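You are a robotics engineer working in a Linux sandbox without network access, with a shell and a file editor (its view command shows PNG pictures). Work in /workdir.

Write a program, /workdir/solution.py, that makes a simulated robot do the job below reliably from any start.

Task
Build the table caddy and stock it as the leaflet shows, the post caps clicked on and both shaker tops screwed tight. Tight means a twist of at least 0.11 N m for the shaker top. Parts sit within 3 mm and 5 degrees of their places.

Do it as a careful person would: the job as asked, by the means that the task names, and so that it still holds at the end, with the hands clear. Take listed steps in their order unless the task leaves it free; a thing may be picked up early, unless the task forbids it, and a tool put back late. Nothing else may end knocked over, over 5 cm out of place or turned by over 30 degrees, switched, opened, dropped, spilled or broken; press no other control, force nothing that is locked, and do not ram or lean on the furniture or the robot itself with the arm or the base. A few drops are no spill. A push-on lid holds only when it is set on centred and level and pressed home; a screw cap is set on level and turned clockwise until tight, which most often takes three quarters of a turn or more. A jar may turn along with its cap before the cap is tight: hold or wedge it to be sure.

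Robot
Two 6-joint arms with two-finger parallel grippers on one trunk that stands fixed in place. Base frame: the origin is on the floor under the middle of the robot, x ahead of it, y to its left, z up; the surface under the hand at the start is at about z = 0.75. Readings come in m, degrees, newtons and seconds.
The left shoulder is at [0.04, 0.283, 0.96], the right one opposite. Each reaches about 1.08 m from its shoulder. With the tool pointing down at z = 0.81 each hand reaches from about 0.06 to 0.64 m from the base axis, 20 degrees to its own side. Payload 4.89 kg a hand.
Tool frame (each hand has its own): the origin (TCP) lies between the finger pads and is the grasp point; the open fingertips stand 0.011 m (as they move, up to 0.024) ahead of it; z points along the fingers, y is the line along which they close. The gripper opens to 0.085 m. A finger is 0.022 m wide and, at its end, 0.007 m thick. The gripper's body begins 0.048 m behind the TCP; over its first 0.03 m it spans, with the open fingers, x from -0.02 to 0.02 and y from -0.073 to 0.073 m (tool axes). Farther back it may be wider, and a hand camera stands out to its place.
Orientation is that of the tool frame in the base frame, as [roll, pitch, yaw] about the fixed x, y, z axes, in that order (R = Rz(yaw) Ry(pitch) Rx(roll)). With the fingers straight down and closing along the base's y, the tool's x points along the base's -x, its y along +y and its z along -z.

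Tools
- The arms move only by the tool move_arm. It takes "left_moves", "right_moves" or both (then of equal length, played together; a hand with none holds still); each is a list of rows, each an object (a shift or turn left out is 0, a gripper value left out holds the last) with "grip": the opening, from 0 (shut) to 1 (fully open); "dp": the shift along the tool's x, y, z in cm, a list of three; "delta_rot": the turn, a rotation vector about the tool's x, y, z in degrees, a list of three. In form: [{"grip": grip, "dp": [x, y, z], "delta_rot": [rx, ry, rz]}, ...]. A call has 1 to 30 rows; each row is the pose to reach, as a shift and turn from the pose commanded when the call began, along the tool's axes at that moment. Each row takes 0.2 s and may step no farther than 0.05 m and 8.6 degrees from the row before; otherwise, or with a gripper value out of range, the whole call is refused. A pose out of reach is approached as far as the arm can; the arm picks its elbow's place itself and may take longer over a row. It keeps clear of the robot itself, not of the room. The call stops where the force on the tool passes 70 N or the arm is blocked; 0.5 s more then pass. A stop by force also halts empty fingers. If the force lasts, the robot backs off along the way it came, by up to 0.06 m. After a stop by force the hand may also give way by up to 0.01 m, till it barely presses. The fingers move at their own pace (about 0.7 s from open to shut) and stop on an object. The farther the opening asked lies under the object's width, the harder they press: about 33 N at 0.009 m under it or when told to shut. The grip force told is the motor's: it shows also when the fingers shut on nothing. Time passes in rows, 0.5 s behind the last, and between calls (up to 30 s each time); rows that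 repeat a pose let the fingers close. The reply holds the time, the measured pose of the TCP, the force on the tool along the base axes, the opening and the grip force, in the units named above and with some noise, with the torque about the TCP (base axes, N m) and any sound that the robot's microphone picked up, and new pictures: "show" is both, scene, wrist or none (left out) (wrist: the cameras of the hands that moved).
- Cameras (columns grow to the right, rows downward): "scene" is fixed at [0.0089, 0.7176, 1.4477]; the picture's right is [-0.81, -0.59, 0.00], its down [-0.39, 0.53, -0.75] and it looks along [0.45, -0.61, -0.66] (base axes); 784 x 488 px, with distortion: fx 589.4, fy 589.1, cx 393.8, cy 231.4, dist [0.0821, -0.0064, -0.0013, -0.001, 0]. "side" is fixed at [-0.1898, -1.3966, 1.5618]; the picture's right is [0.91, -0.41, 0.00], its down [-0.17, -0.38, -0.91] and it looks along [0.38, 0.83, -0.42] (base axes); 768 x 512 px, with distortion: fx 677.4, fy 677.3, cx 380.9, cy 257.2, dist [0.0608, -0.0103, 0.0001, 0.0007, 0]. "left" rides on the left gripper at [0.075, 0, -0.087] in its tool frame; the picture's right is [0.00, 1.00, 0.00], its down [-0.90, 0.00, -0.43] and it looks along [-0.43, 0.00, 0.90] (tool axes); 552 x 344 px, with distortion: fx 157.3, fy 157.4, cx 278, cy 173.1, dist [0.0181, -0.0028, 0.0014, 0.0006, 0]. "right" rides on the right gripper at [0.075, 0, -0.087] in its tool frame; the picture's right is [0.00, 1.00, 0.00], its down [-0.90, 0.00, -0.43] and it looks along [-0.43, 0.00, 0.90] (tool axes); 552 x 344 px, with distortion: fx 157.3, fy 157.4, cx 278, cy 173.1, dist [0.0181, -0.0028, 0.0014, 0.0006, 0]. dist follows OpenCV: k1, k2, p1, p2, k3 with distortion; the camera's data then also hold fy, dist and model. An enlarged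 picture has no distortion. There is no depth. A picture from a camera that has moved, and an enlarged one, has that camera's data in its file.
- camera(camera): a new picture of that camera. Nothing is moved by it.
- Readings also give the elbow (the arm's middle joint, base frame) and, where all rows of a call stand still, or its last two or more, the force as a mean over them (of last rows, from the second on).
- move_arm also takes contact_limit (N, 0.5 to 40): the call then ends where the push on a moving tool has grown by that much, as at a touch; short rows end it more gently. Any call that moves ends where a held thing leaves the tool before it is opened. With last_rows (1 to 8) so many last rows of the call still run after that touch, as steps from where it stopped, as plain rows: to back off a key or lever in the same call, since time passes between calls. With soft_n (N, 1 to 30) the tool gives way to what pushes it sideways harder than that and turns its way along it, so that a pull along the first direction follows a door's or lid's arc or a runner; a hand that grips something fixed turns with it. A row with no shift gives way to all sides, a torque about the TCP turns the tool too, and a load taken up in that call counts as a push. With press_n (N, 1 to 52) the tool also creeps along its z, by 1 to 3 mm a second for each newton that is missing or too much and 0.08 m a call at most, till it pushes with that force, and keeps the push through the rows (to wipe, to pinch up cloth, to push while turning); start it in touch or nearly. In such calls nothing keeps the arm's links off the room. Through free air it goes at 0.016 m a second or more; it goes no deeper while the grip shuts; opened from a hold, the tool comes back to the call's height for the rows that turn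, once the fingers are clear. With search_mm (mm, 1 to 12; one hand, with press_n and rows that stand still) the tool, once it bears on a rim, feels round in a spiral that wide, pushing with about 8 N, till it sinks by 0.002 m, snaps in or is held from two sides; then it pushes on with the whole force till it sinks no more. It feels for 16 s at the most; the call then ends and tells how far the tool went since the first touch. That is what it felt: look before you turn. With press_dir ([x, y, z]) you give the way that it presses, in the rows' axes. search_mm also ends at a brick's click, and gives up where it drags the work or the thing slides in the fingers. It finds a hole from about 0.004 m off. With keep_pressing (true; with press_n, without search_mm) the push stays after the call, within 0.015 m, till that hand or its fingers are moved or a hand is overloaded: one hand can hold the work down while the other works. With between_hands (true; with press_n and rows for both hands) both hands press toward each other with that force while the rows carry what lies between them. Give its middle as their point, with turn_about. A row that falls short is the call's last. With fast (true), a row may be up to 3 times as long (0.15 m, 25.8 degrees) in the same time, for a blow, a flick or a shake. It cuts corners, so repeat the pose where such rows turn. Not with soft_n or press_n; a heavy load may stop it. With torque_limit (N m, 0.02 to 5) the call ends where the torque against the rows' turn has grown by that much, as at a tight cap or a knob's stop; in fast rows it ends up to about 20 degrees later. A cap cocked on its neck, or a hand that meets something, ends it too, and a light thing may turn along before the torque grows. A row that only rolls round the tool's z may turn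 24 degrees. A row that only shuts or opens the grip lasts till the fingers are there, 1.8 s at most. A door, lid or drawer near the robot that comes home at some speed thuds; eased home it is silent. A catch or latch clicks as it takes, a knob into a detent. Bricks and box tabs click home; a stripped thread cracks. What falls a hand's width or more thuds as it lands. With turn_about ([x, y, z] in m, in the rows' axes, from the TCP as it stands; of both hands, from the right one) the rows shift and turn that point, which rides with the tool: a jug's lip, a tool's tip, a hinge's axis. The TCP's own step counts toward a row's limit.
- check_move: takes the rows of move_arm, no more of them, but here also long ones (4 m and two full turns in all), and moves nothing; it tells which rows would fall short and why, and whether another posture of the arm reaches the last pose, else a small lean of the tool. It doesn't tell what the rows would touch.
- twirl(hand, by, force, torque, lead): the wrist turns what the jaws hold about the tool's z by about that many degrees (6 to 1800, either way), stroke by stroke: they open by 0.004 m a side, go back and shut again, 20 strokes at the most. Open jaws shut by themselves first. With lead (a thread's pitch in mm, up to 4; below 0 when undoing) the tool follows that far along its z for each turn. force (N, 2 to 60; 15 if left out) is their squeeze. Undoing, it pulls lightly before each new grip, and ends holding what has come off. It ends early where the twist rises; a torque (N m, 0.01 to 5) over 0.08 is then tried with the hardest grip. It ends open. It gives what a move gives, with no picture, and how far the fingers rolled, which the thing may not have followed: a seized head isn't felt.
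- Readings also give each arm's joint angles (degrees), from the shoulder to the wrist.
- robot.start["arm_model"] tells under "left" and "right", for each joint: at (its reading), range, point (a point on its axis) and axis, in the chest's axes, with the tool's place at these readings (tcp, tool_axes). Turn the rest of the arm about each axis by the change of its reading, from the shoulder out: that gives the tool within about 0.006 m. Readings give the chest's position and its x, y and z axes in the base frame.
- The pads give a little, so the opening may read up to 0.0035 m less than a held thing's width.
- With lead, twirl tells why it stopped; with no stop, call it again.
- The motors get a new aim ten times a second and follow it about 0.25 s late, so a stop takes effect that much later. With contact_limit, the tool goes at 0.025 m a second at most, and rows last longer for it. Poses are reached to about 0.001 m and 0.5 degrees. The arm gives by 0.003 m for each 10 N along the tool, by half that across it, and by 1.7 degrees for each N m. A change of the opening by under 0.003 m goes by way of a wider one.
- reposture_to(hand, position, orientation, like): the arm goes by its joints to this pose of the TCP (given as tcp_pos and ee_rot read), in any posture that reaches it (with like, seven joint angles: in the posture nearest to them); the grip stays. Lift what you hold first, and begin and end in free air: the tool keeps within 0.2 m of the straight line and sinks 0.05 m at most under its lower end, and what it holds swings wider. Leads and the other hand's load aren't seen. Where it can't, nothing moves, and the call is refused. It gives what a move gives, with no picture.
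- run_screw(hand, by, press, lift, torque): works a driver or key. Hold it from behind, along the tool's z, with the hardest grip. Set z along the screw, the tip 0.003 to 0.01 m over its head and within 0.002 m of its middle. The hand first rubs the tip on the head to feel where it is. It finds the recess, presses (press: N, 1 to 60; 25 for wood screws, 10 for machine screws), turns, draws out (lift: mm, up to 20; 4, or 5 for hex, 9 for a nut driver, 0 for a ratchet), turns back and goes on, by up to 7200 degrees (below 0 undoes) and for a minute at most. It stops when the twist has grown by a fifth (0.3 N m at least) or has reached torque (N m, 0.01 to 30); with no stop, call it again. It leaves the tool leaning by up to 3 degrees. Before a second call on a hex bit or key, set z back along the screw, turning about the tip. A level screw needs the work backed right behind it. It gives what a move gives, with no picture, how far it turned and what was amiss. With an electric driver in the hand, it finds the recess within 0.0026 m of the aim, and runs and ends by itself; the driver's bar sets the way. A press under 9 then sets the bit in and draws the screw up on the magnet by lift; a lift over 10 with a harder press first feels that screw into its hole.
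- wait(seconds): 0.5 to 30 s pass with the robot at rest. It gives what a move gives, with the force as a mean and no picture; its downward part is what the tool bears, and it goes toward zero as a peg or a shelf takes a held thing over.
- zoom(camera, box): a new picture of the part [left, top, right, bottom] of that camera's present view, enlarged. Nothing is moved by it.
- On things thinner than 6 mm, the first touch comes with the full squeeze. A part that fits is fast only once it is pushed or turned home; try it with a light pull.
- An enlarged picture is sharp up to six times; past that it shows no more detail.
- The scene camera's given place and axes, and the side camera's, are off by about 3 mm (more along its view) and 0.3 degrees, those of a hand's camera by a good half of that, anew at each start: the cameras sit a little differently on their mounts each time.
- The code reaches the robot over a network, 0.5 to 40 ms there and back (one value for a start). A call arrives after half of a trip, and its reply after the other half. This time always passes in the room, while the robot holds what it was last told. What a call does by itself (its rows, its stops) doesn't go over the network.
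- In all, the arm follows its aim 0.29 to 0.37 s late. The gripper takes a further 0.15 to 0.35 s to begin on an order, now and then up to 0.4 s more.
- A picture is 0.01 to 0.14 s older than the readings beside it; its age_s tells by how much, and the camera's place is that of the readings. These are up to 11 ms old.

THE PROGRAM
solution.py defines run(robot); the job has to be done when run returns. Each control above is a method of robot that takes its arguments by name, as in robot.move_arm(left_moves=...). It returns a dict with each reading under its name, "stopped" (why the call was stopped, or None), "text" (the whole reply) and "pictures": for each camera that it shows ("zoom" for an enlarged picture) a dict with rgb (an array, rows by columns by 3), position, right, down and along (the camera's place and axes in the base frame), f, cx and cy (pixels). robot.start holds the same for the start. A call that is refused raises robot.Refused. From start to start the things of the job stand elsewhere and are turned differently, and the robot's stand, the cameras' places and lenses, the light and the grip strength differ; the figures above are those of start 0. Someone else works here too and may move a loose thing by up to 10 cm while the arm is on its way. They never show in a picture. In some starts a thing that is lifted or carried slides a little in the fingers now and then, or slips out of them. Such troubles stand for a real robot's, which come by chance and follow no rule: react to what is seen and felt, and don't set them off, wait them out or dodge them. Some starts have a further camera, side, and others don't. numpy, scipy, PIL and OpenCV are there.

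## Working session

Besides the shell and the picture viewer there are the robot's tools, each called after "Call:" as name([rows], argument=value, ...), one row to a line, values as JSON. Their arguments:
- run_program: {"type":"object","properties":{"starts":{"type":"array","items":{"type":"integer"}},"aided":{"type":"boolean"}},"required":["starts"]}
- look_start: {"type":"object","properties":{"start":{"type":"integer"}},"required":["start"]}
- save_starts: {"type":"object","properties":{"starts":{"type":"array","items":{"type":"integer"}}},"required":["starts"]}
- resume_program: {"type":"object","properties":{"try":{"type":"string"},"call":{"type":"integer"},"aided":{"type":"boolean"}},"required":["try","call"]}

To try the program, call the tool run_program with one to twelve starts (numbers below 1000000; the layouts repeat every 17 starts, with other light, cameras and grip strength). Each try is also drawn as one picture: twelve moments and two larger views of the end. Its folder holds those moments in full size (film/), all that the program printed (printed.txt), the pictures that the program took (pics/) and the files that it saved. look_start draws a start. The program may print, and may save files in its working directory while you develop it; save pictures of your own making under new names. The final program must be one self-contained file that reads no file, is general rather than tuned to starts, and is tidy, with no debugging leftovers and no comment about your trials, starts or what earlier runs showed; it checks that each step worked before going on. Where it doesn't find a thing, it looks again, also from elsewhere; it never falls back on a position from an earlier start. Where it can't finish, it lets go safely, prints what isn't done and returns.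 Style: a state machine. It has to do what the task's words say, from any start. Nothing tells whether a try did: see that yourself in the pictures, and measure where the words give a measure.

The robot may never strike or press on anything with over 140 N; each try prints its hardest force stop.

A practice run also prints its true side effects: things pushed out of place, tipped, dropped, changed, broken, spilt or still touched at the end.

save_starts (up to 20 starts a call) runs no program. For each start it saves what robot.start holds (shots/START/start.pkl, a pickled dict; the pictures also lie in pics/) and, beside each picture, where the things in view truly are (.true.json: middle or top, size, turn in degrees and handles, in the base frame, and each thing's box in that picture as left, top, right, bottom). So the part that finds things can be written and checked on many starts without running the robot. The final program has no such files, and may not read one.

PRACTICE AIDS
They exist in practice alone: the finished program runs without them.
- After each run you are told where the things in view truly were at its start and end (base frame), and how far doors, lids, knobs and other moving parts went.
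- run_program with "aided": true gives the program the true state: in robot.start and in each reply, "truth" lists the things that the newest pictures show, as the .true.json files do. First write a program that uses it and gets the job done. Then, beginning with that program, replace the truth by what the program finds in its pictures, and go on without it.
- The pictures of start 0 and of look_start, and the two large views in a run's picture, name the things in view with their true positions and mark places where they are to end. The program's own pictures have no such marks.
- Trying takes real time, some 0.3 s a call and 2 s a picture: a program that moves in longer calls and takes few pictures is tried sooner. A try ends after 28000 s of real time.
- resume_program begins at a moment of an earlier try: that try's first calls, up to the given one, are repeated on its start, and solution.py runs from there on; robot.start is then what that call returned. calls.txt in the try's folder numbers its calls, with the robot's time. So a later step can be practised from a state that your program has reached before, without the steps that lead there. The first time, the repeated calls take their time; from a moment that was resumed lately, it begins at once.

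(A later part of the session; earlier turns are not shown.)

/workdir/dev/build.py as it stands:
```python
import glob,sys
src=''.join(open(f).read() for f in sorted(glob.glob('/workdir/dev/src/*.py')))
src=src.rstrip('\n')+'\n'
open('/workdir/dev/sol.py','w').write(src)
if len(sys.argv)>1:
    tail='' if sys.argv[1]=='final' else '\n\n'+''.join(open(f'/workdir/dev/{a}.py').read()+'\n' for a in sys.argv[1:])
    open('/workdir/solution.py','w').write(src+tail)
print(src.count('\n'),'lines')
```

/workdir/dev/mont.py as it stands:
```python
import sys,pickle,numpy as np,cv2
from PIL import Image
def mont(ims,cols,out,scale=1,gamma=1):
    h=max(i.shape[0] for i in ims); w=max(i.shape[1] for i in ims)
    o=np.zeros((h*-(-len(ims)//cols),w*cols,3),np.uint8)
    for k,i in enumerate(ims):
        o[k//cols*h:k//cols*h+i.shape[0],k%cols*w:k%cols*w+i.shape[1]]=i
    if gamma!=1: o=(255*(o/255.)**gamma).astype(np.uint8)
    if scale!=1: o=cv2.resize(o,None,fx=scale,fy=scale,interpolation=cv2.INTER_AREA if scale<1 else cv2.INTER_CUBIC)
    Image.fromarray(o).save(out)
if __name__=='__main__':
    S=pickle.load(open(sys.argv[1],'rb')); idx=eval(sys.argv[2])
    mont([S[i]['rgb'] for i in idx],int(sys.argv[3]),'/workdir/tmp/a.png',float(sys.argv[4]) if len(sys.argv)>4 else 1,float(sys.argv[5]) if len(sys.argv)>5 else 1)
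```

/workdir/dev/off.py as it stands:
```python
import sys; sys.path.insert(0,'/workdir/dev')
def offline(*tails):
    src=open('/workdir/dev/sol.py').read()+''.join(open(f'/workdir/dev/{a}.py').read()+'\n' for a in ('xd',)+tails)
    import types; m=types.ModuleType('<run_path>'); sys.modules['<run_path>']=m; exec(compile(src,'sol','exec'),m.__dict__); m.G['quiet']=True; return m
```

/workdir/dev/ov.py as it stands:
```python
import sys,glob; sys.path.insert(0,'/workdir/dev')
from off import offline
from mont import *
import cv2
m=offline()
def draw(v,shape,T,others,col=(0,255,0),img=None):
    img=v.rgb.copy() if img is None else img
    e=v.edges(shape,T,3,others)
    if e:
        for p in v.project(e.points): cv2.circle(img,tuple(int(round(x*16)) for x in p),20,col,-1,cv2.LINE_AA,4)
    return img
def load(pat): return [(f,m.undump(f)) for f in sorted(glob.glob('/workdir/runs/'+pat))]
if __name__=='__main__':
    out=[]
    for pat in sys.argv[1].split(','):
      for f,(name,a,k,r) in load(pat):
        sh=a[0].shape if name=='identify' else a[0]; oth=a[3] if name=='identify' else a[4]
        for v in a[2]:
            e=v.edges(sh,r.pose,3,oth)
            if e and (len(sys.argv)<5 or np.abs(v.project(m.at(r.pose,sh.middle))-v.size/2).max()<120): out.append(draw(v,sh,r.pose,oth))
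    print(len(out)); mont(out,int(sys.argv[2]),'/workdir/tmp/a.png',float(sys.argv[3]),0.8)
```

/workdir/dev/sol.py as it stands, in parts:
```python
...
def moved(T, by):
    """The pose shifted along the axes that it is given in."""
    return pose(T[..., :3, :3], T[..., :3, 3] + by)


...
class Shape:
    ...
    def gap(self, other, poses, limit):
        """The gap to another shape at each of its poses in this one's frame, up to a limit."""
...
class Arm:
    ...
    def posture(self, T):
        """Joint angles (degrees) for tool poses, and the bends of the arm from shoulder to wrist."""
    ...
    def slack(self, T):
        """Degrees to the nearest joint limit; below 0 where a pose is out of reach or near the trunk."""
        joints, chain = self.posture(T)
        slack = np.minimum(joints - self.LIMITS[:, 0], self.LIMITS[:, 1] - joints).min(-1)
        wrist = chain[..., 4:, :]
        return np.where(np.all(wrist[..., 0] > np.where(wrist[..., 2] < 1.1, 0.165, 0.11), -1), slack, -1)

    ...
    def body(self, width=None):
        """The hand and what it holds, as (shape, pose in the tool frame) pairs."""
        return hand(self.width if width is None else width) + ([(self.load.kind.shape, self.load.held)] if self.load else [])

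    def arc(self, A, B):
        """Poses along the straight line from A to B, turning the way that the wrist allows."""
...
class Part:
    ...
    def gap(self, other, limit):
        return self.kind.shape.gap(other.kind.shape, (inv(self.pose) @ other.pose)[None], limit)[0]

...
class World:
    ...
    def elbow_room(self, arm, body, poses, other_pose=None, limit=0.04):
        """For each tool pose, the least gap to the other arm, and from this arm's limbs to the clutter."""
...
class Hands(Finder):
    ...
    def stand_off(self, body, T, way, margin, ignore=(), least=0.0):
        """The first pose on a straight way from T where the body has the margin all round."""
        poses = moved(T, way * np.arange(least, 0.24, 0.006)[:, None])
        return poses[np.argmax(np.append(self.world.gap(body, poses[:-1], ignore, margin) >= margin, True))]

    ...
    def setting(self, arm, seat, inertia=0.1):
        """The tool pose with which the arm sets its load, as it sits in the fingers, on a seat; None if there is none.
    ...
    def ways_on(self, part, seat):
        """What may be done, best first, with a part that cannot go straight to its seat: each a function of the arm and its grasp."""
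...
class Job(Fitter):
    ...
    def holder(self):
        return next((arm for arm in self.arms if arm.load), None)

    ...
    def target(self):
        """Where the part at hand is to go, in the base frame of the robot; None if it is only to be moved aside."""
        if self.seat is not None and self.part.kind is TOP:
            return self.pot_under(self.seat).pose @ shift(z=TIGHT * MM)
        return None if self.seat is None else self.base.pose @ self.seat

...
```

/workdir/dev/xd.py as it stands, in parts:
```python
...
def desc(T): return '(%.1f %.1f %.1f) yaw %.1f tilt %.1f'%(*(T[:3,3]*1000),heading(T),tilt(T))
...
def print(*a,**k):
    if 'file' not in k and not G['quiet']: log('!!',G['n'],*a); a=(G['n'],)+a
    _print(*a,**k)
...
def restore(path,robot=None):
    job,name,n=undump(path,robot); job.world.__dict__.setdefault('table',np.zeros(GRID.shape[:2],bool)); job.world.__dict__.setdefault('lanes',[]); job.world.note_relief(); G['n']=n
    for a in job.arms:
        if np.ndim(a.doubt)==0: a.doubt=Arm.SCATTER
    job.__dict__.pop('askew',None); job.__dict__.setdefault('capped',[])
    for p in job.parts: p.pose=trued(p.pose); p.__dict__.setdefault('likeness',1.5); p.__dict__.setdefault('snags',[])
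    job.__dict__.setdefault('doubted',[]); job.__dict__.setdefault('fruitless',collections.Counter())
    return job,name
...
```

```bash
cd /workdir; python3 dev/build.py; cat > tmp/t18.py <<'E'
import sys,glob; sys.path.insert(0,'dev')
import ov; m=ov.m
globals().update({k:v for k,v in m.__dict__.items() if not k.startswith('__') and k!='print'})
job,_=restore(glob.glob('runs/053_start137/ck/0556_carry*')[0])
arm=job.holder(); part=job.part; target=job.target(); W=job.world
print(arm.name, desc(arm.aim), arm.posture(arm.aim)[0].round(), part.failures)
for way in job.ways_on(part,target):
    found=way(arm,part.grasp)
    if found is not None:
        print('found',desc(found), arm.posture(found)[0].round())
        goal=job.stand_off(arm.body(),found,Z,0.024,[arm.load])
        print('goal',desc(goal), arm.posture(goal)[0].round(), arm.slack(goal), W.gap(arm.body(),goal[None],[part]), W.elbow_room(arm,arm.body(),goal[None]))
        start=arm.aim
        for height in [0,*np.arange(0.88,1.2,0.08)]:
            up, over = (moved(T, Z * max(height - T[2, 3], 0)) for T in (start, goal))
            for leg in (arm.arc(start,up),arm.arc(up,over),arm.arc(over,goal)):
                print(height,'slack %.1f gap %.3f elbow %.3f'%(arm.slack(leg).min(),W.gap(arm.body(),leg,[part]).min(),W.elbow_room(arm,arm.body(),leg).min()))
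        print(arm.posture(arm.arc(up,over))[0].round())
        break
E
python3 tmp/t18.py
```

```text
2369 lines
left (536.5 150.7 823.8) yaw 120.0 tilt 172.0 [ 19.  23. 115. 140.  98. -42.] 5
found (541.0 154.2 782.4) yaw 119.8 tilt 180.0 [ 15.  28. 115. 143.  90. -45.]
goal (541.0 154.2 806.4) yaw 119.8 tilt 180.0 [ 15.  25. 115. 139.  90. -45.] 41.36444152318265 [0.02] [0.04]
0 slack 41.0 gap 0.030 elbow 0.040
0 slack 41.1 gap 0.024 elbow 0.040
0 slack 41.4 gap 0.024 elbow 0.040
0.88 slack 41.6 gap 0.030 elbow 0.040
0.88 slack 44.0 gap 0.030 elbow 0.040
0.88 slack 41.4 gap 0.024 elbow 0.040
0.96 slack 41.5 gap 0.030 elbow 0.040
0.96 slack 49.0 gap 0.030 elbow 0.040
0.96 slack 41.4 gap 0.024 elbow 0.040
1.04 slack 41.6 gap 0.030 elbow 0.040
1.04 slack 45.0 gap 0.030 elbow 0.040
1.04 slack 41.4 gap 0.024 elbow 0.040
1.1199999999999999 slack 41.6 gap 0.030 elbow 0.040
1.1199999999999999 slack 43.2 gap 0.030 elbow 0.040
1.1199999999999999 slack 41.4 gap 0.024 elbow 0.040
[[ 17.   5.  88.  95.  95. -43.]
 [ 16.   5.  88.  94.  93. -44.]
 [ 15.   6.  87.  93.  90. -45.]]
```

```bash
cd /workdir; cat dev/src/70_grasp.py; cat > tmp/t18.py <<'E'
import sys,glob; sys.path.insert(0,'dev')
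import ov; m=ov.m
globals().update({k:v for k,v in m.__dict__.items() if not k.startswith('__') and k!='print'})
job,_=restore(glob.glob('runs/053_start137/ck/0556_carry*')[0])
arm=job.holder(); part=job.part; target=job.target(); W=job.world
print(arm.name, desc(arm.aim), arm.posture(arm.aim)[0].round(), part.failures)
found=job.setting(arm,target)
print('found',desc(found), arm.posture(found)[0].round())
goal=job.stand_off(arm.body(),found,Z,0.024,[arm.load])
print('goal',desc(goal), arm.posture(goal)[0].round(), arm.slack(goal), W.gap(arm.body(),goal[None],[part]), W.elbow_room(arm,arm.body(),goal[None]))
E
python3 tmp/t18.py; grep -n -B3 -A8 "found no way" runs/053_start149/log.txt | cut -c1-200
```

```text
# --------------------------------------------------------------------- grasps

Grasp = collections.namedtuple("Grasp", "tool width poise")
Plan = collections.namedtuple("Plan", "cost arm grasp tool opening")


def pinch(point, width, bite, lean=0, poise=np.eye(4)):
    """A grasp from above that closes along a part's y, its fingertips reaching past a point by bite (all in mm).

    The hand leans towards the part's x by so many degrees.  Poise is the part's pose, relative to
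    its seat, at which it is let go."""
    tool = shift(*np.array(point) * MM) @ spin(Y, lean) @ DOWN @ shift(z=bite * MM - fingertip(width * MM))
    return Grasp(tool, width * MM, poise)


def both_ways(grasps):
    return [grasp._replace(tool=grasp.tool @ spin(Z, turn)) for grasp in grasps for turn in (0, 180)]


def corner_pinch(kind, tip, rise, depth, lean=13):
    """The handle leaves the fingers only an upper corner of a pack, which is tipped outwards to offer more of it."""
    length, width, height = (kind.shape.high - kind.shape.low) / MM
    poise = shift(x=0.5 * MM, z=rise * MM) @ turned(np.eye(4), np.radians(tip) * Y, length / 2 * MM * X)
    grasp = pinch((49.3, 0, height + rise - depth), width, 0, lean)
    return Grasp(inv(poise) @ grasp.tool @ shift(x=-0.011), grasp.width, poise)


POT_PINCHES = both_ways([pinch((x, 0, SHOULDER), 40.8, 7.3, lean) for x, lean in ((0, 0), (3, 0), (4, 10))])
SETTING_GRASPS = {
    LONG: both_ways([pinch((x, 0, 55), 5, 24) for x in (0, 74, 84)]),
    END: both_ways([pinch((x, 0, 55), 5, 24) for x in (0, 25)]),
    HANDLE: [pinch((0, 0, 150), 5, 44)],
    DIVIDER: both_ways([pinch((x, 0, 55), 5, bite, lean) for x, bite, lean in ((25, 22, 20), (28, 13, 0))]),
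    CAP: [pinch((x, 0, 14.5), 24, bite, lean) for x, bite, lean in ((0, 11, 0), (0, 8, 0), (3.5, 9, 20), (-3.5, 9, -20))],
    TOP: [pinch((0, 0, 16.3), 35, 10)],
    WAD: both_ways([corner_pinch(WAD, 2.5, 1.5, 20), corner_pinch(WAD, 2.8, 6, 20)]),
    CARTON: both_ways([corner_pinch(CARTON, 4.2, 13.5, 10), corner_pinch(CARTON, 4.5, 17, 11)]),
    **dict.fromkeys(POTS, POT_PINCHES),
    SHAKER: [grasp._replace(tool=spin(Z, turn) @ grasp.tool) for grasp in [pinch((0, 0, TIGHT + 16.3), 35, 10)] for turn in range(0, 90, 15)]}


def turns(kind):
    """The turns about its upright axis that leave a part as it was."""
    return spin(Z, np.arange(0, 360, 15 if kind in LIDS else 90 if kind in POTS else 180))


@functools.cache
def any_grasps(kind):
    """Grasps from all sides, across each extent of a part that the fingers can span."""
    centre, half, _ = kind.shape.solids[0]
    grasps = []
    for closing, first in [(Y, -Z)] + [(Z, Y)] * (kind in (*BOARDS, CARTON)):
        width, shifts = 2 * half @ closing, [0] if half[0] < 0.04 else [0, 0.028 - half[0], half[0] - 0.028]
        for way, x in itertools.product(at(spin(closing, np.arange(0, 360, 22.5)), first), shifts):
            point = centre + x * X
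            depth = np.min((half + np.sign(way) * (point - centre)) / np.maximum(np.abs(way), 1e-6))
            for bite in depth + np.array([1.3 - 2.5 * max(way[2], 0), 4]) * MM if kind in LIDS or depth < 0.008 else (0.011, 0.024):
                grasps.append(Grasp(frame(closing, way, point + way * (bite - depth - fingertip(width))), width, np.eye(4)))
    return both_ways(grasps)
left (536.5 150.7 823.8) yaw 120.0 tilt 172.0 [ 19.  23. 115. 140.  98. -42.] 5
found (284.0 -107.1 828.4) yaw 157.6 tilt 90.0 [ 69.  72.  42.  24. 128.   0.]
goal (284.0 -107.1 870.4) yaw 157.6 tilt 90.0 [ 69.  69.  42.  21. 128.   0.] 23.842705311188467 [0.03] [-0.07]
450-    473 680.5 r 5   True [ 481.6 -130.4  829.5] err [-0.4 -0.7  1. ] [-0.  0. -0.] F=[ 0.1 -0.2  0.4] M=[ 0.03 -0.02  0.  ] w=23.1 
451-== 473 carry 680s real 1047 cpu 82 post cap
452-    474 683.4 l 10   True [ 380.6  549.6 1099.8] err [ 0.6 -0.4 -0.2] [ 0.3 -0.2 -0.4] F=[ 0.3 -0.6  0.2] M=[-0.02 -0.01 -0.02] w=28.4 
453:!! 474 Trouble: the right arm found no way.
454-== 474 recover 683s real 1052 cpu 83 post cap
455-    475 685.5 l 1 w34  True [ 380.7  549.6 1099.7] err [ 0.2 -0.3 -0.4] [ 0.3  0.2 -0.3] F=[ 0.1 -0.2 -0.3] M=[ 0.   -0.03  0.  ] w=34.3 
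456-    476 686.6 l 2   True [ 380.7  549.6 1099.7] err [ 0.2 -0.3 -0.4] [ 0.3  0.2 -0.3] F=[0.2 0.9 0.2] M=[-0.04  0.   -0.01] w=34.3 
457-    477 687.5 r 1 w0  True [ 481.6 -130.4  829.4] err [-0.2 -0.3  0.4] [-0.  0. -0.] F=[0.4 0.8 0.2] M=[0. 0. 0.] w=23.1 
458-    478 688.6 r 2   True [ 481.6 -130.4  829.4] err [-0.2 -0.3  0.4] [-0.  0. -0.] F=[-0.5 -0.6  0.1] M=[ 0.01 -0.02  0.01] w=23.1 
459-== 478 regrasp 689s real 1059 cpu 83 post cap
460-    479 691.7 r 9   True [ 464.4 -140.5  811.1] err [ 0.4  0.5 -0.2] [ 0.  -0.1  0.1] F=[-0.9  0.   0.4] M=[-0.01  0.    0.02] w=23.1 
461-    480 693.8 r 7  contact=3 False [ 464.3 -140.6  787.6] err [0.3 0.4 2.8] [ 0.  -0.1  0.1] F=[ 0.1  0.1 -0.6] M=[ 0.01  0.01 -0.02] w=23.1 stopped in row 7 (right hand): the force on the tool ch
```

```bash
cd /workdir; ls runs/053_start144 runs/053_start144/rec | head -30; for r in 140 141 143 144 145 146 149 150 151 152; do echo "--- $r"; grep "examine DIVIDER\|match_caddy" runs/053_start$r/log.txt | tail -9 | sed 's/  */ /g' | awk '{printf "%s %s %s yaw", $2,$3,$4; for(i=1;i<=NF;i++) if($i=="yaw") printf " %s | ", $(i+1)} END{print ""}' | sed 's/match_caddy BASE/B/g; s/examine DIVIDER/D/g; s/yaw//g'; done; cat dev/src/67_finder.py
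```

```text
runs/053_start144:
calls.txt
ck
film
film.png
log.txt
pics
printed.txt
rec
solution.py

runs/053_start144/rec:
0034_detect_BASE_1.pkl
0085_calibrate_BASE_2.pkl
0085_detect_CAP_12.pkl
0085_detect_CARTON_5.pkl
0085_detect_CHILLI_7.pkl
0085_detect_FULL_RACK_3.pkl
0085_detect_MAT_4.pkl
0085_detect_PEPPER_10.pkl
0085_detect_PICKS_9.pkl
0085_detect_SALT_8.pkl
0085_detect_TOP_11.pkl
0085_detect_WAD_6.pkl
0089_study_TOP_13.pkl
0093_study_CAP_14.pkl
0097_study_SALT_15.pkl
0101_study_PEPPER_16.pkl
0105_study_CHILLI_17.pkl
0109_study_CAP_18.pkl
--- 140
706 B  -90.0 | 811 B  -90.1 | 839 B  -90.1 | 851 B  -90.0 | 872 B  -90.0 | 886 B  -90.0 | 899 B  -90.0 | 923 B  -90.0 | 939 B  -90.2 | 
--- 141
608 B  -164.9 | 707 B  -164.9 | 731 B  -164.8 | 741 B  -164.9 | 762 B  -164.8 | 778 B  -164.8 | 788 B  -164.9 | 811 B  -164.8 | 828 B  -165.0 | 
--- 143
737 B  -175.5 | 787 B  -175.5 | 800 B  -175.5 | 821 B  -175.4 | 833 B  -175.6 | 847 B  -175.5 | 860 B  -175.5 | 884 B  -175.5 | 906 B  -175.6 | 
--- 144
774 B  -99.1 | 823 B  -99.1 | 848 B  -99.1 | 859 B  -99.2 | 880 B  -99.1 | 895 B  -99.0 | 907 B  -99.1 | 930 B  -99.2 | 947 B  -99.1 | 
--- 145
852 B  -96.2 | 877 B  -96.2 | 899 B  -96.1 | 913 B  -96.0 | 927 B  -96.1 | 950 B  -96.1 | 974 B  -96.1 | 990 B  -96.0 | 1006 B  -96.0 | 
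--- 146
711 B  -122.4 | 730 B  -122.4 | 739 B  -122.3 | 761 B  -122.4 | 775 B  -122.4 | 789 B  -122.4 | 799 B  -122.4 | 823 B  -122.4 | 839 B  -122.5 | 
--- 149
658 B  -100.1 | 759 B  -100.2 | 784 B  -100.3 | 806 B  -100.2 | 820 B  -100.1 | 834 B  -100.1 | 846 B  -100.2 | 869 B  -100.2 | 886 B  -100.1 | 
--- 150
603 B  -97.4 | 677 B  -97.5 | 727 B  -97.5 | 752 B  -97.5 | 774 B  -97.5 | 788 B  -97.5 | 799 B  -97.6 | 822 B  -97.5 | 839 B  -97.5 | 
--- 151
617 B  -93.9 | 720 B  -94.1 | 748 B  -94.1 | 758 B  -94.1 | 779 B  -94.1 | 794 B  -94.1 | 808 B  -94.0 | 832 B  -94.0 | 848 B  -94.0 | 
--- 152
762 B  -87.8 | 865 B  -87.8 | 890 B  -87.8 | 899 B  -87.8 | 921 B  -87.9 | 935 B  -87.7 | 952 B  -87.9 | 976 B  -87.8 | 992 B  -87.8 | 


# ------------------------------------------------------ keeping track of the parts

KIT = {CARTON: 1, WAD: 1, CHILLI: 1, SALT: 1, PICKS: 1, PEPPER: 1, TOP: 2, CAP: 4}
SWEEPS = (0.53, 0.4, 0.66)


class Finder(Body):
    """Finding the parts, and measuring how they lie: on the table, in the hand and in the caddy."""

    def __init__(self, robot):
        super().__init__(robot)
        self.base = Part(BASE, spin(Z, -90))
        self.parts = self.world.parts
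        self.parts.append(self.base)
        self.fruitless = collections.Counter()

    def loose(self, *kinds):
        return [part for part in self.parts if part.loose and part.kind in kinds]

    def screens(self, *parts):
        """What may hide the parts: all others but those that are merely suspected."""
        return self.world.shapes(*parts, *(other for other in self.loose(*KIT) if not other.sure))

    def looks(self, part):
        """The shape that a part shows, and what may hide it.  The base shows as one with the parts that are fixed on it."""
        members = [other for other in self.parts if part is self.base and other.seat is not None and other.kind in FIXED]
        shape = Shape()
        for kind, T in [(part.kind, np.eye(4)), *((member.kind, member.seat) for member in members)]:
            shape.add(kind.shape, T)
        return shape.finish(), self.screens(part, *members)

    def sweep(self, x, y=None):
        """Look down from a row of places across the whole table, or about y.  Gives the pictures and the relief."""
        rows = [(arm, 0.04 + arm.side * np.arange(-0.04, 0.61, 0.08)) for arm in self.arms]
        if y is not None:
            rows = [(next(arm for arm in self.handiest((x, y)) if not arm.load), y + np.arange(-0.2, 0.21, 0.08))]
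        sweeps = []
        for arm, ys in rows:
            self.park(self.world.other(arm))
            R = (spin(Z, 90 * arm.side) @ DOWN)[:3, :3]
            poses = pose(R, np.outer(ys, Y) + (x, 0, 1.24) - R @ CAMERA[:3, 3])
            sweeps.append([])
            for T in poses[arm.slack(poses) > 2]:
                if self.has_room(arm, T, 0.02):
                    self.travel(arm, T, rest=2)
                    sweeps[-1].append(self.zoom(arm, (140, 0, 416, 172)))
            if y is None:
                arm.camera.cast = np.median(np.vstack([view.hues[::4, 150:400:4, :2] for view in sweeps[-1]]), (0, 1))
        heights = relief(sweeps)
        self.world.note_relief(heights)
        return sum(sweeps, []), heights

    def move_caddy(self, T):
        """Take the base to be at a new pose, with all that sits on it."""
        change, self.base.pose = T @ inv(self.base.pose), T
        for part in self.parts:
            if part.seat is not None:
                part.pose = change @ part.pose

    def find_base(self):
        """Sweep the table till the base is found, and calibrate the cameras on it.  Gives the last sweep."""
        for x in SWEEPS:
            views, heights = self.sweep(x)
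            for _, T in detect(BASE, views, heights, [], 2):
                self.base.pose = T if heading(T) < 0 else T @ spin(Z, 180)
                self.world.note_relief()
                result = self.calibrate(self.base)
                if result.support > 0.45:
                    self.base.pose, self.base.sure = result.pose, True
                    return views, heights
                for arm in self.arms:
                    arm.camera.mount = np.zeros(6)
        raise Trouble("the base is not to be seen")

    def match_caddy(self, views, play):
        """The best fit of the caddy to some pictures: where it was, or some play (mm) from there."""
        if not views:
            raise Trouble("the caddy cannot be looked at")
        (shape, screens), before = self.looks(self.base), self.base.pose
        poses = jostled(shape, np.repeat([before], 200 * play, 0), freedom((play, play, 0), (0, 0, play / 2)))
        found = breed(Kind("caddy", shape, WALNUT, 60, tint=0), poses, views, freedom((10, 10, 0), (0, 0, 5)), resting=False)[1]
        screens = screens if self.base.sure else ()
        return best_fit(shape, [before, found], views, freedom((2, 2, 0.02), (0, 0, 1)), screens, (12, 8, 5, 3))

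    def take_stock(self, views, heights):
        """Put on the model what a sweep shows of the leaflet, the rack, the mat and the loose parts."""
        self.parts += [Part(LEAFLET, T, sure=True) for T in find_leaflet(self.world.heights)]
        for kind, tries in ((FULL_RACK, 3), (MAT, 1)):
            for _, T in detect(kind, views, heights, [], tries)[:1]:
                T = fit(kind.shape, T, facing(views, T[:3, 3], 6), freedom((4, 4, 0.3), (0.01, 0.01, 2)), (), (6, 4, 3, 2)).pose
                self.parts += [Part(MAT, T)] if kind is MAT else [Part(EMPTY_RACK, T), *(Part(board, T @ seat(x, y, 8)) for board, x, y in RACK)]
        for kind, count in KIT.items():
            taken = [(part.kind.shape, part.pose) for part in self.parts if part.kind not in FLAT]
            self.parts += [Part(kind, T) for _, T in detect(kind, views, heights, taken, count + 6)[:count]]
        self.world.note_relief()

    def study(self, part):
        """Look closely at a loose part from two sides.  If it is not there, it is struck from the model."""
        kind, views = part.kind, []
        radius = max(0.05, kind.shape.reach * (0.75 if kind in BOARDS else 1) + 0.012)
        points = apply(part.pose, kind.inside[:8]) * (1, 1, 0) + part.hull[:, 2].max() * Z
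        for side in (1, -1):
            if kind in BOARDS and tilt(part.pose) < 45:
                directions = [way for way in bearings((62,), 15) if side * way @ part.pose[:3, 1] > 0.35]
            else:
                directions = [way for way in OVERHEAD if all(way @ unit(view.eye - part.middle) < 0.92 for view in views)]
            arm = self.go_to_see(points, radius, directions, (0.26, 0.33), [part])
            views += [self.peek(arm, part.middle, radius)] if arm else []
        if views:
            result = identify(kind, part.pose, views, self.screens(part))
            part.pose = result.pose
            rivals = [other for other in self.parts if other is not part and other.kind not in FLAT and part.clashes(other)]
            colour = 1 if kind in BOARDS else colouring(kind, part.pose, views)
            possible = result.count > 30 and not any(other.sure for other in rivals)
            part.likeness = possible * min(result.support / (0.52 if kind in LIDS else 0.42), colour / 0.2)
            part.sure = part.likeness > 1
        for phantom in rivals if part.sure else [part]:
            self.parts.remove(phantom)
        self.world.note_relief()
        return part.sure

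    def seek(self, kind, near=None):
        """Sweep the table, first near a point, till a further part of the kind is found and confirmed, or nearly so."""
        rows, misses = [(x, None) for x in SWEEPS], []
        if near is not None:
            rows.insert(0, (np.clip(near[0], *SWEEPS[1:]), np.clip(near[1], -0.4, 0.4)))
        for row in rows:
            views, heights = self.sweep(*row)
            taken = [(part.kind.shape, part.pose) for part in self.parts if part.kind not in FLAT and (part.sure or part.kind is kind)]
            suspects = [Part(kind, T) for _, T in detect(kind, views, heights, taken, 12, least=0.1)]
            for part in [part for part in suspects if all(norm(part.middle - miss.middle) > 0.015 for miss in misses)][:4]:
                misses.append(part)
                self.parts.append(part)
                if self.study(part):
                    return part
        self.fruitless[kind] += 1
        for part in sorted(misses, key=lambda miss: -miss.likeness):
            if part.likeness > 0.8:
                part.sure = True
                self.parts.append(part)
                return part
        raise Trouble(f"a {kind.name} is not to be found")

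    def confirm(self, part):
        """The part, measured afresh if there is any doubt; or another of its kind, if it has gone."""
        if part.sure or self.study(part):
            return part
        found = self.seek(part.kind, part.middle)
        found.failures = part.failures
        return found

    def still_there(self, arm, part, point, radius=0.05):
        """Whether a last look, from where the hand is, shows the part's edges near a point where they are expected."""
        shape, screens = self.looks(part)
        result = fit(shape, part.pose, [self.peek(arm, point, radius)], freedom((2, 2, 0.1), (0.1, 0.1, 2)), screens, (10, 6, 4, 3))
        least, most = (0.45, 2 * MM) if part is self.base else (0.3, 2.5 * MM)
        return result.count < 12 or (result.support > least and norm(at(result.pose @ inv(part.pose), point) - point) < most)

    def caddy_views(self, arm):
        return [self.peek(arm, at(self.base.pose, (x, 0, 0.055)), 0.095) for x in (-0.065, 0.065)]

    def refit_base(self, views):
        result = self.match_caddy(views, 15)
        if result.support < 0.3 or norm(apply(result.pose, BASE.shape.hull) - self.base.hull).max() > 0.012:
            self.base.sure = False
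            raise Trouble("the caddy is not where it was")
        self.move_caddy(result.pose)

    def refit_load(self, arm, watcher=None):
        """Measure how the load sits in the fingers, by the hand's own camera and that of a watching arm.  Tells whether it could."""
        part = arm.load
        shape, lookers = part.kind.shape, [looker for looker in (arm, watcher) if looker]
        views = [self.peek(looker, part.middle, shape.reach + 0.012) for looker in lookers]
        free = freedom((3, 0.3, 3), (0.2, 3, 0.2), arm.tcp)
        starts = [part.pose, breed(part.kind, part.pose[None], views, 2 * free, resting=False)[1]]
        result = best_fit(shape, starts, views, free, self.screens(part), (14, 8, 5, 3))
        if measured := result.support > (0.52 if part.kind is CAP else 0.3):
            part.pose, part.grasp = result.pose, part.grasp._replace(tool=inv(result.pose) @ arm.tcp)
        return measured

    def watch(self, part, also=np.zeros((0, 3))):
        """Bring the free hand's camera to where it sees a face of the held part, and some further points.  Gives its arm, if any."""
        points = np.vstack([apply(part.pose, part.kind.inside[:8]), also])
        directions = ASLANT[np.abs(ASLANT @ part.pose[:3, 1]) > 0.35]
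        return self.go_to_see(points, 0.09, directions, (0.32, 0.42), [part, self.base])

    def view_caddy(self, parts):
        """Pictures of the caddy and close ones of some parts in it, from both sides of its handle.  The base is measured afresh."""
        views, close, all_round = [], [], np.vstack([bearings((66,), 15), bearings((55,), 15)])
        for side in (1, -1):
            points = apply(self.base.pose, [(x, side * 0.03, 0.09) for x in (-0.1, -0.075, 0.075, 0.1)])
            directions = all_round[side * all_round @ self.base.pose[:3, 1] > 0.25]
            if arm := self.go_to_see(points, 0.09, directions, (0.3, 0.38), [part for part in self.parts if not part.loose]):
                views += self.caddy_views(arm)
                close += [self.peek(arm, part.middle + 0.02 * Z, part.kind.shape.reach) for part in parts]
        self.refit_base(views)
        return close or views

    def examine(self, part, views):
        """Measure a part in the caddy.  Tells whether it is there at all."""
        nominal = self.base.pose @ part.seat
        starts, reaches = [nominal], (7, 5, 3, 2)
        if part.kind in POTS:
            starts, reaches = nominal @ spin(Z, np.array([0, -7, 7, -14, 14, -21, 21, -28, 28])), (15, 9, 5, 3, 2)
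        elif part.kind in PACKS:
            starts, reaches = [nominal @ shift(x * MM, y * MM) for x, y in ((0, 0), (4, 0), (-4, 0), (0, 4), (0, -4))], (9, 5, 3, 2)
        elif part.kind is DIVIDER:
            starts = nominal @ spin(Z, np.array([0, -7, 7]))
        result = best_fit(part.kind.shape, starts, views, freedom((2, 2, 0.3), (0.05, 0.05, 3), nominal), self.screens(part), reaches)
        if result.count > 20:
            part.pose = result.pose
        return result.count <= 20 or result.support > 0.3

    def found_seated(self, part):
        """Whether a close look shows a part in its place in the caddy after all; if not, it counts as loose again."""
        seat, part.seat, part.sure = part.seat, None, False
        if self.study(part) and norm((part.pose - self.base.pose @ seat)[:3, 3]) < 0.009 and tilt(part.pose) < 5:
            part.seat = seat
            part.pose = min(part.pose @ turns(part.kind), key=lambda T: angle_between(T, self.base.pose @ seat))
        return part.seat is not None
```

```bash
cd /workdir; cat dev/ov.py | head -40; grep "inspect\|examine\|== .* adjust" runs/053_start144/log.txt | sed 's/  */ /g' | cut -c1-150 | tail -52 | head -36
```

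```text
import sys,glob; sys.path.insert(0,'/workdir/dev')
from off import offline
from mont import *
import cv2
m=offline()
def draw(v,shape,T,others,col=(0,255,0),img=None):
    img=v.rgb.copy() if img is None else img
    e=v.edges(shape,T,3,others)
    if e:
        for p in v.project(e.points): cv2.circle(img,tuple(int(round(x*16)) for x in p),20,col,-1,cv2.LINE_AA,4)
    return img
def load(pat): return [(f,m.undump(f)) for f in sorted(glob.glob('/workdir/runs/'+pat))]
if __name__=='__main__':
    out=[]
    for pat in sys.argv[1].split(','):
      for f,(name,a,k,r) in load(pat):
        sh=a[0].shape if name=='identify' else a[0]; oth=a[3] if name=='identify' else a[4]
        for v in a[2]:
            e=v.edges(sh,r.pose,3,oth)
            if e and (len(sys.argv)<5 or np.abs(v.project(m.at(r.pose,sh.middle))-v.size/2).max()<120): out.append(draw(v,sh,r.pose,oth))
    print(len(out)); mont(out,int(sys.argv[2]),'/workdir/tmp/a.png',float(sys.argv[3]),0.8)
== 200 inspect 278s real 505 cpu 64 
 > 207 examine LONG sup 0.96 n 351 d=(-0.6 -0.2 -0.5) r=(-0.1 -0.1 0.2) (569.0 185.5 767.4) yaw -90.0 tilt 0.1 
 > 207 examine LONG sup 0.87 n 477 d=(-0.4 0.1 -0.2) r=(0.1 -0.1 -0.1) (460.3 185.6 767.7) yaw -90.2 tilt 0.1 
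== 275 inspect 386s real 664 cpu 74 
 > 281 examine END sup 0.79 n 264 d=(-0.1 0.3 0.0) r=(0.1 -0.0 -0.4) (514.5 71.3 768.0) yaw -0.5 tilt 0.1 
 > 281 examine END sup 0.76 n 197 d=(-0.2 -0.0 -0.1) r=(-0.1 -0.0 0.0) (514.6 299.0 767.9) yaw -0.1 tilt 0.1 
== 318 inspect 442s real 748 cpu 76 
 > 324 examine HANDLE sup 0.68 n 863 d=(-0.3 -0.1 -0.1) r=(-0.1 -0.1 0.0) (514.8 185.5 767.8) yaw -90.0 tilt 0.1 
== 406 inspect 561s real 924 cpu 81 
 > 412 examine DIVIDER sup 0.86 n 173 d=(-0.1 -0.2 -0.0) r=(-0.1 -0.0 -0.6) (514.4 126.0 767.9) yaw -0.6 tilt 0.1 
 > 412 examine DIVIDER sup 0.77 n 236 d=(-1.5 -1.0 -1.2) r=(-0.3 0.0 0.2) (513.1 242.3 766.7) yaw 0.1 tilt 0.3 
== 549 inspect 795s real 1243 cpu 103 
 > 555 examine DIVIDER sup 0.88 n 119 d=(-0.1 -0.3 -0.3) r=(-0.0 0.0 -0.2) (514.2 125.9 767.6) yaw -0.2 tilt 0.0 
 > 555 examine DIVIDER sup 0.79 n 252 d=(0.2 -0.6 -0.4) r=(-0.1 0.1 0.2) (514.6 242.6 767.5) yaw 0.2 tilt 0.1 
== 649 inspect 968s real 1425 cpu 111 
 > 663 examine CHILLI sup 0.51 n 355 d=(0.2 0.0 0.2) r=(-0.1 -0.0 -0.0) (540.1 268.9 768.4) yaw -90.1 tilt 0.1 
 > 663 examine SALT sup 0.81 n 400 d=(-0.2 0.4 0.5) r=(-0.1 0.0 0.3) (489.3 269.3 768.6) yaw -89.7 tilt 0.1 
 > 663 examine PICKS sup 0.58 n 175 d=(-0.1 -0.7 0.3) r=(-0.0 -0.1 0.3) (539.2 100.4 768.4) yaw -89.7 tilt 0.1 
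 > 663 examine PEPPER sup 0.71 n 262 d=(-0.5 -0.7 0.6) r=(-0.0 -0.0 0.1) (488.0 100.9 768.7) yaw -89.9 tilt 0.0 
 > 673 examine SALT sup 0.83 n 125 d=(-0.3 0.3 0.8) r=(-0.0 0.0 0.5) (489.2 269.5 768.9) yaw -89.6 tilt 0.0 
 > 721 examine PEPPER sup 0.72 n 86 d=(-1.3 -0.6 0.8) r=(-0.0 0.0 -0.1) (488.1 101.6 769.0) yaw -90.1 tilt 0.0 
== 813 inspect 1272s real 1888 cpu 126 
 > 823 examine SHAKER sup 0.77 n 357 d=(2.1 -2.0 0.1) r=(0.0 0.0 18.1) (466.4 278.1 768.0) yaw -81.1 tilt 0.0 
 > 823 examine SHAKER sup 0.68 n 365 d=(-2.2 -0.7 0.1) r=(-0.1 -0.0 5.5) (441.6 115.4 768.0) yaw -93.6 tilt 0.1 
== 823 adjust 1277s real 1899 cpu 128 
== 838 inspect 1309s real 1940 cpu 129 
 > 848 examine SHAKER sup 0.77 n 322 d=(0.1 1.0 0.1) r=(0.0 0.1 -0.6) (469.6 279.7 768.1) yaw -99.7 tilt 0.1 
 > 848 examine SHAKER sup 0.71 n 384 d=(0.0 -0.4 -0.0) r=(0.0 0.1 -0.1) (441.6 113.3 767.9) yaw -99.2 tilt 0.1 
== 872 inspect 1355s real 2011 cpu 133 
 > 880 examine CARTON sup 0.75 n 91 d=(6.5 -0.4 0.1) r=(0.0 0.0 0.6) (452.2 190.2 768.0) yaw -98.5 tilt 0.1 
== 880 adjust 1360s real 2019 cpu 134 
== 887 inspect 1382s real 2055 cpu 136 
 > 895 examine CARTON sup 0.75 n 110 d=(-0.0 0.8 0.2) r=(0.0 -0.0 0.2) (454.4 196.5 768.3) yaw -98.9 tilt 0.0 
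== 920 inspect 1430s real 2129 cpu 140 
 > 930 examine CARTON sup 0.81 n 158 d=(0.2 1.1 0.2) r=(0.0 -0.2 0.2) (454.3 196.2 768.2) yaw -99.0 tilt 0.2 
 > 930 examine WAD sup 0.64 n 223 d=(2.8 0.7 0.6) r=(-0.2 -0.1 0.1) (507.3 185.1 768.7) yaw -99.1 tilt 0.2 
```

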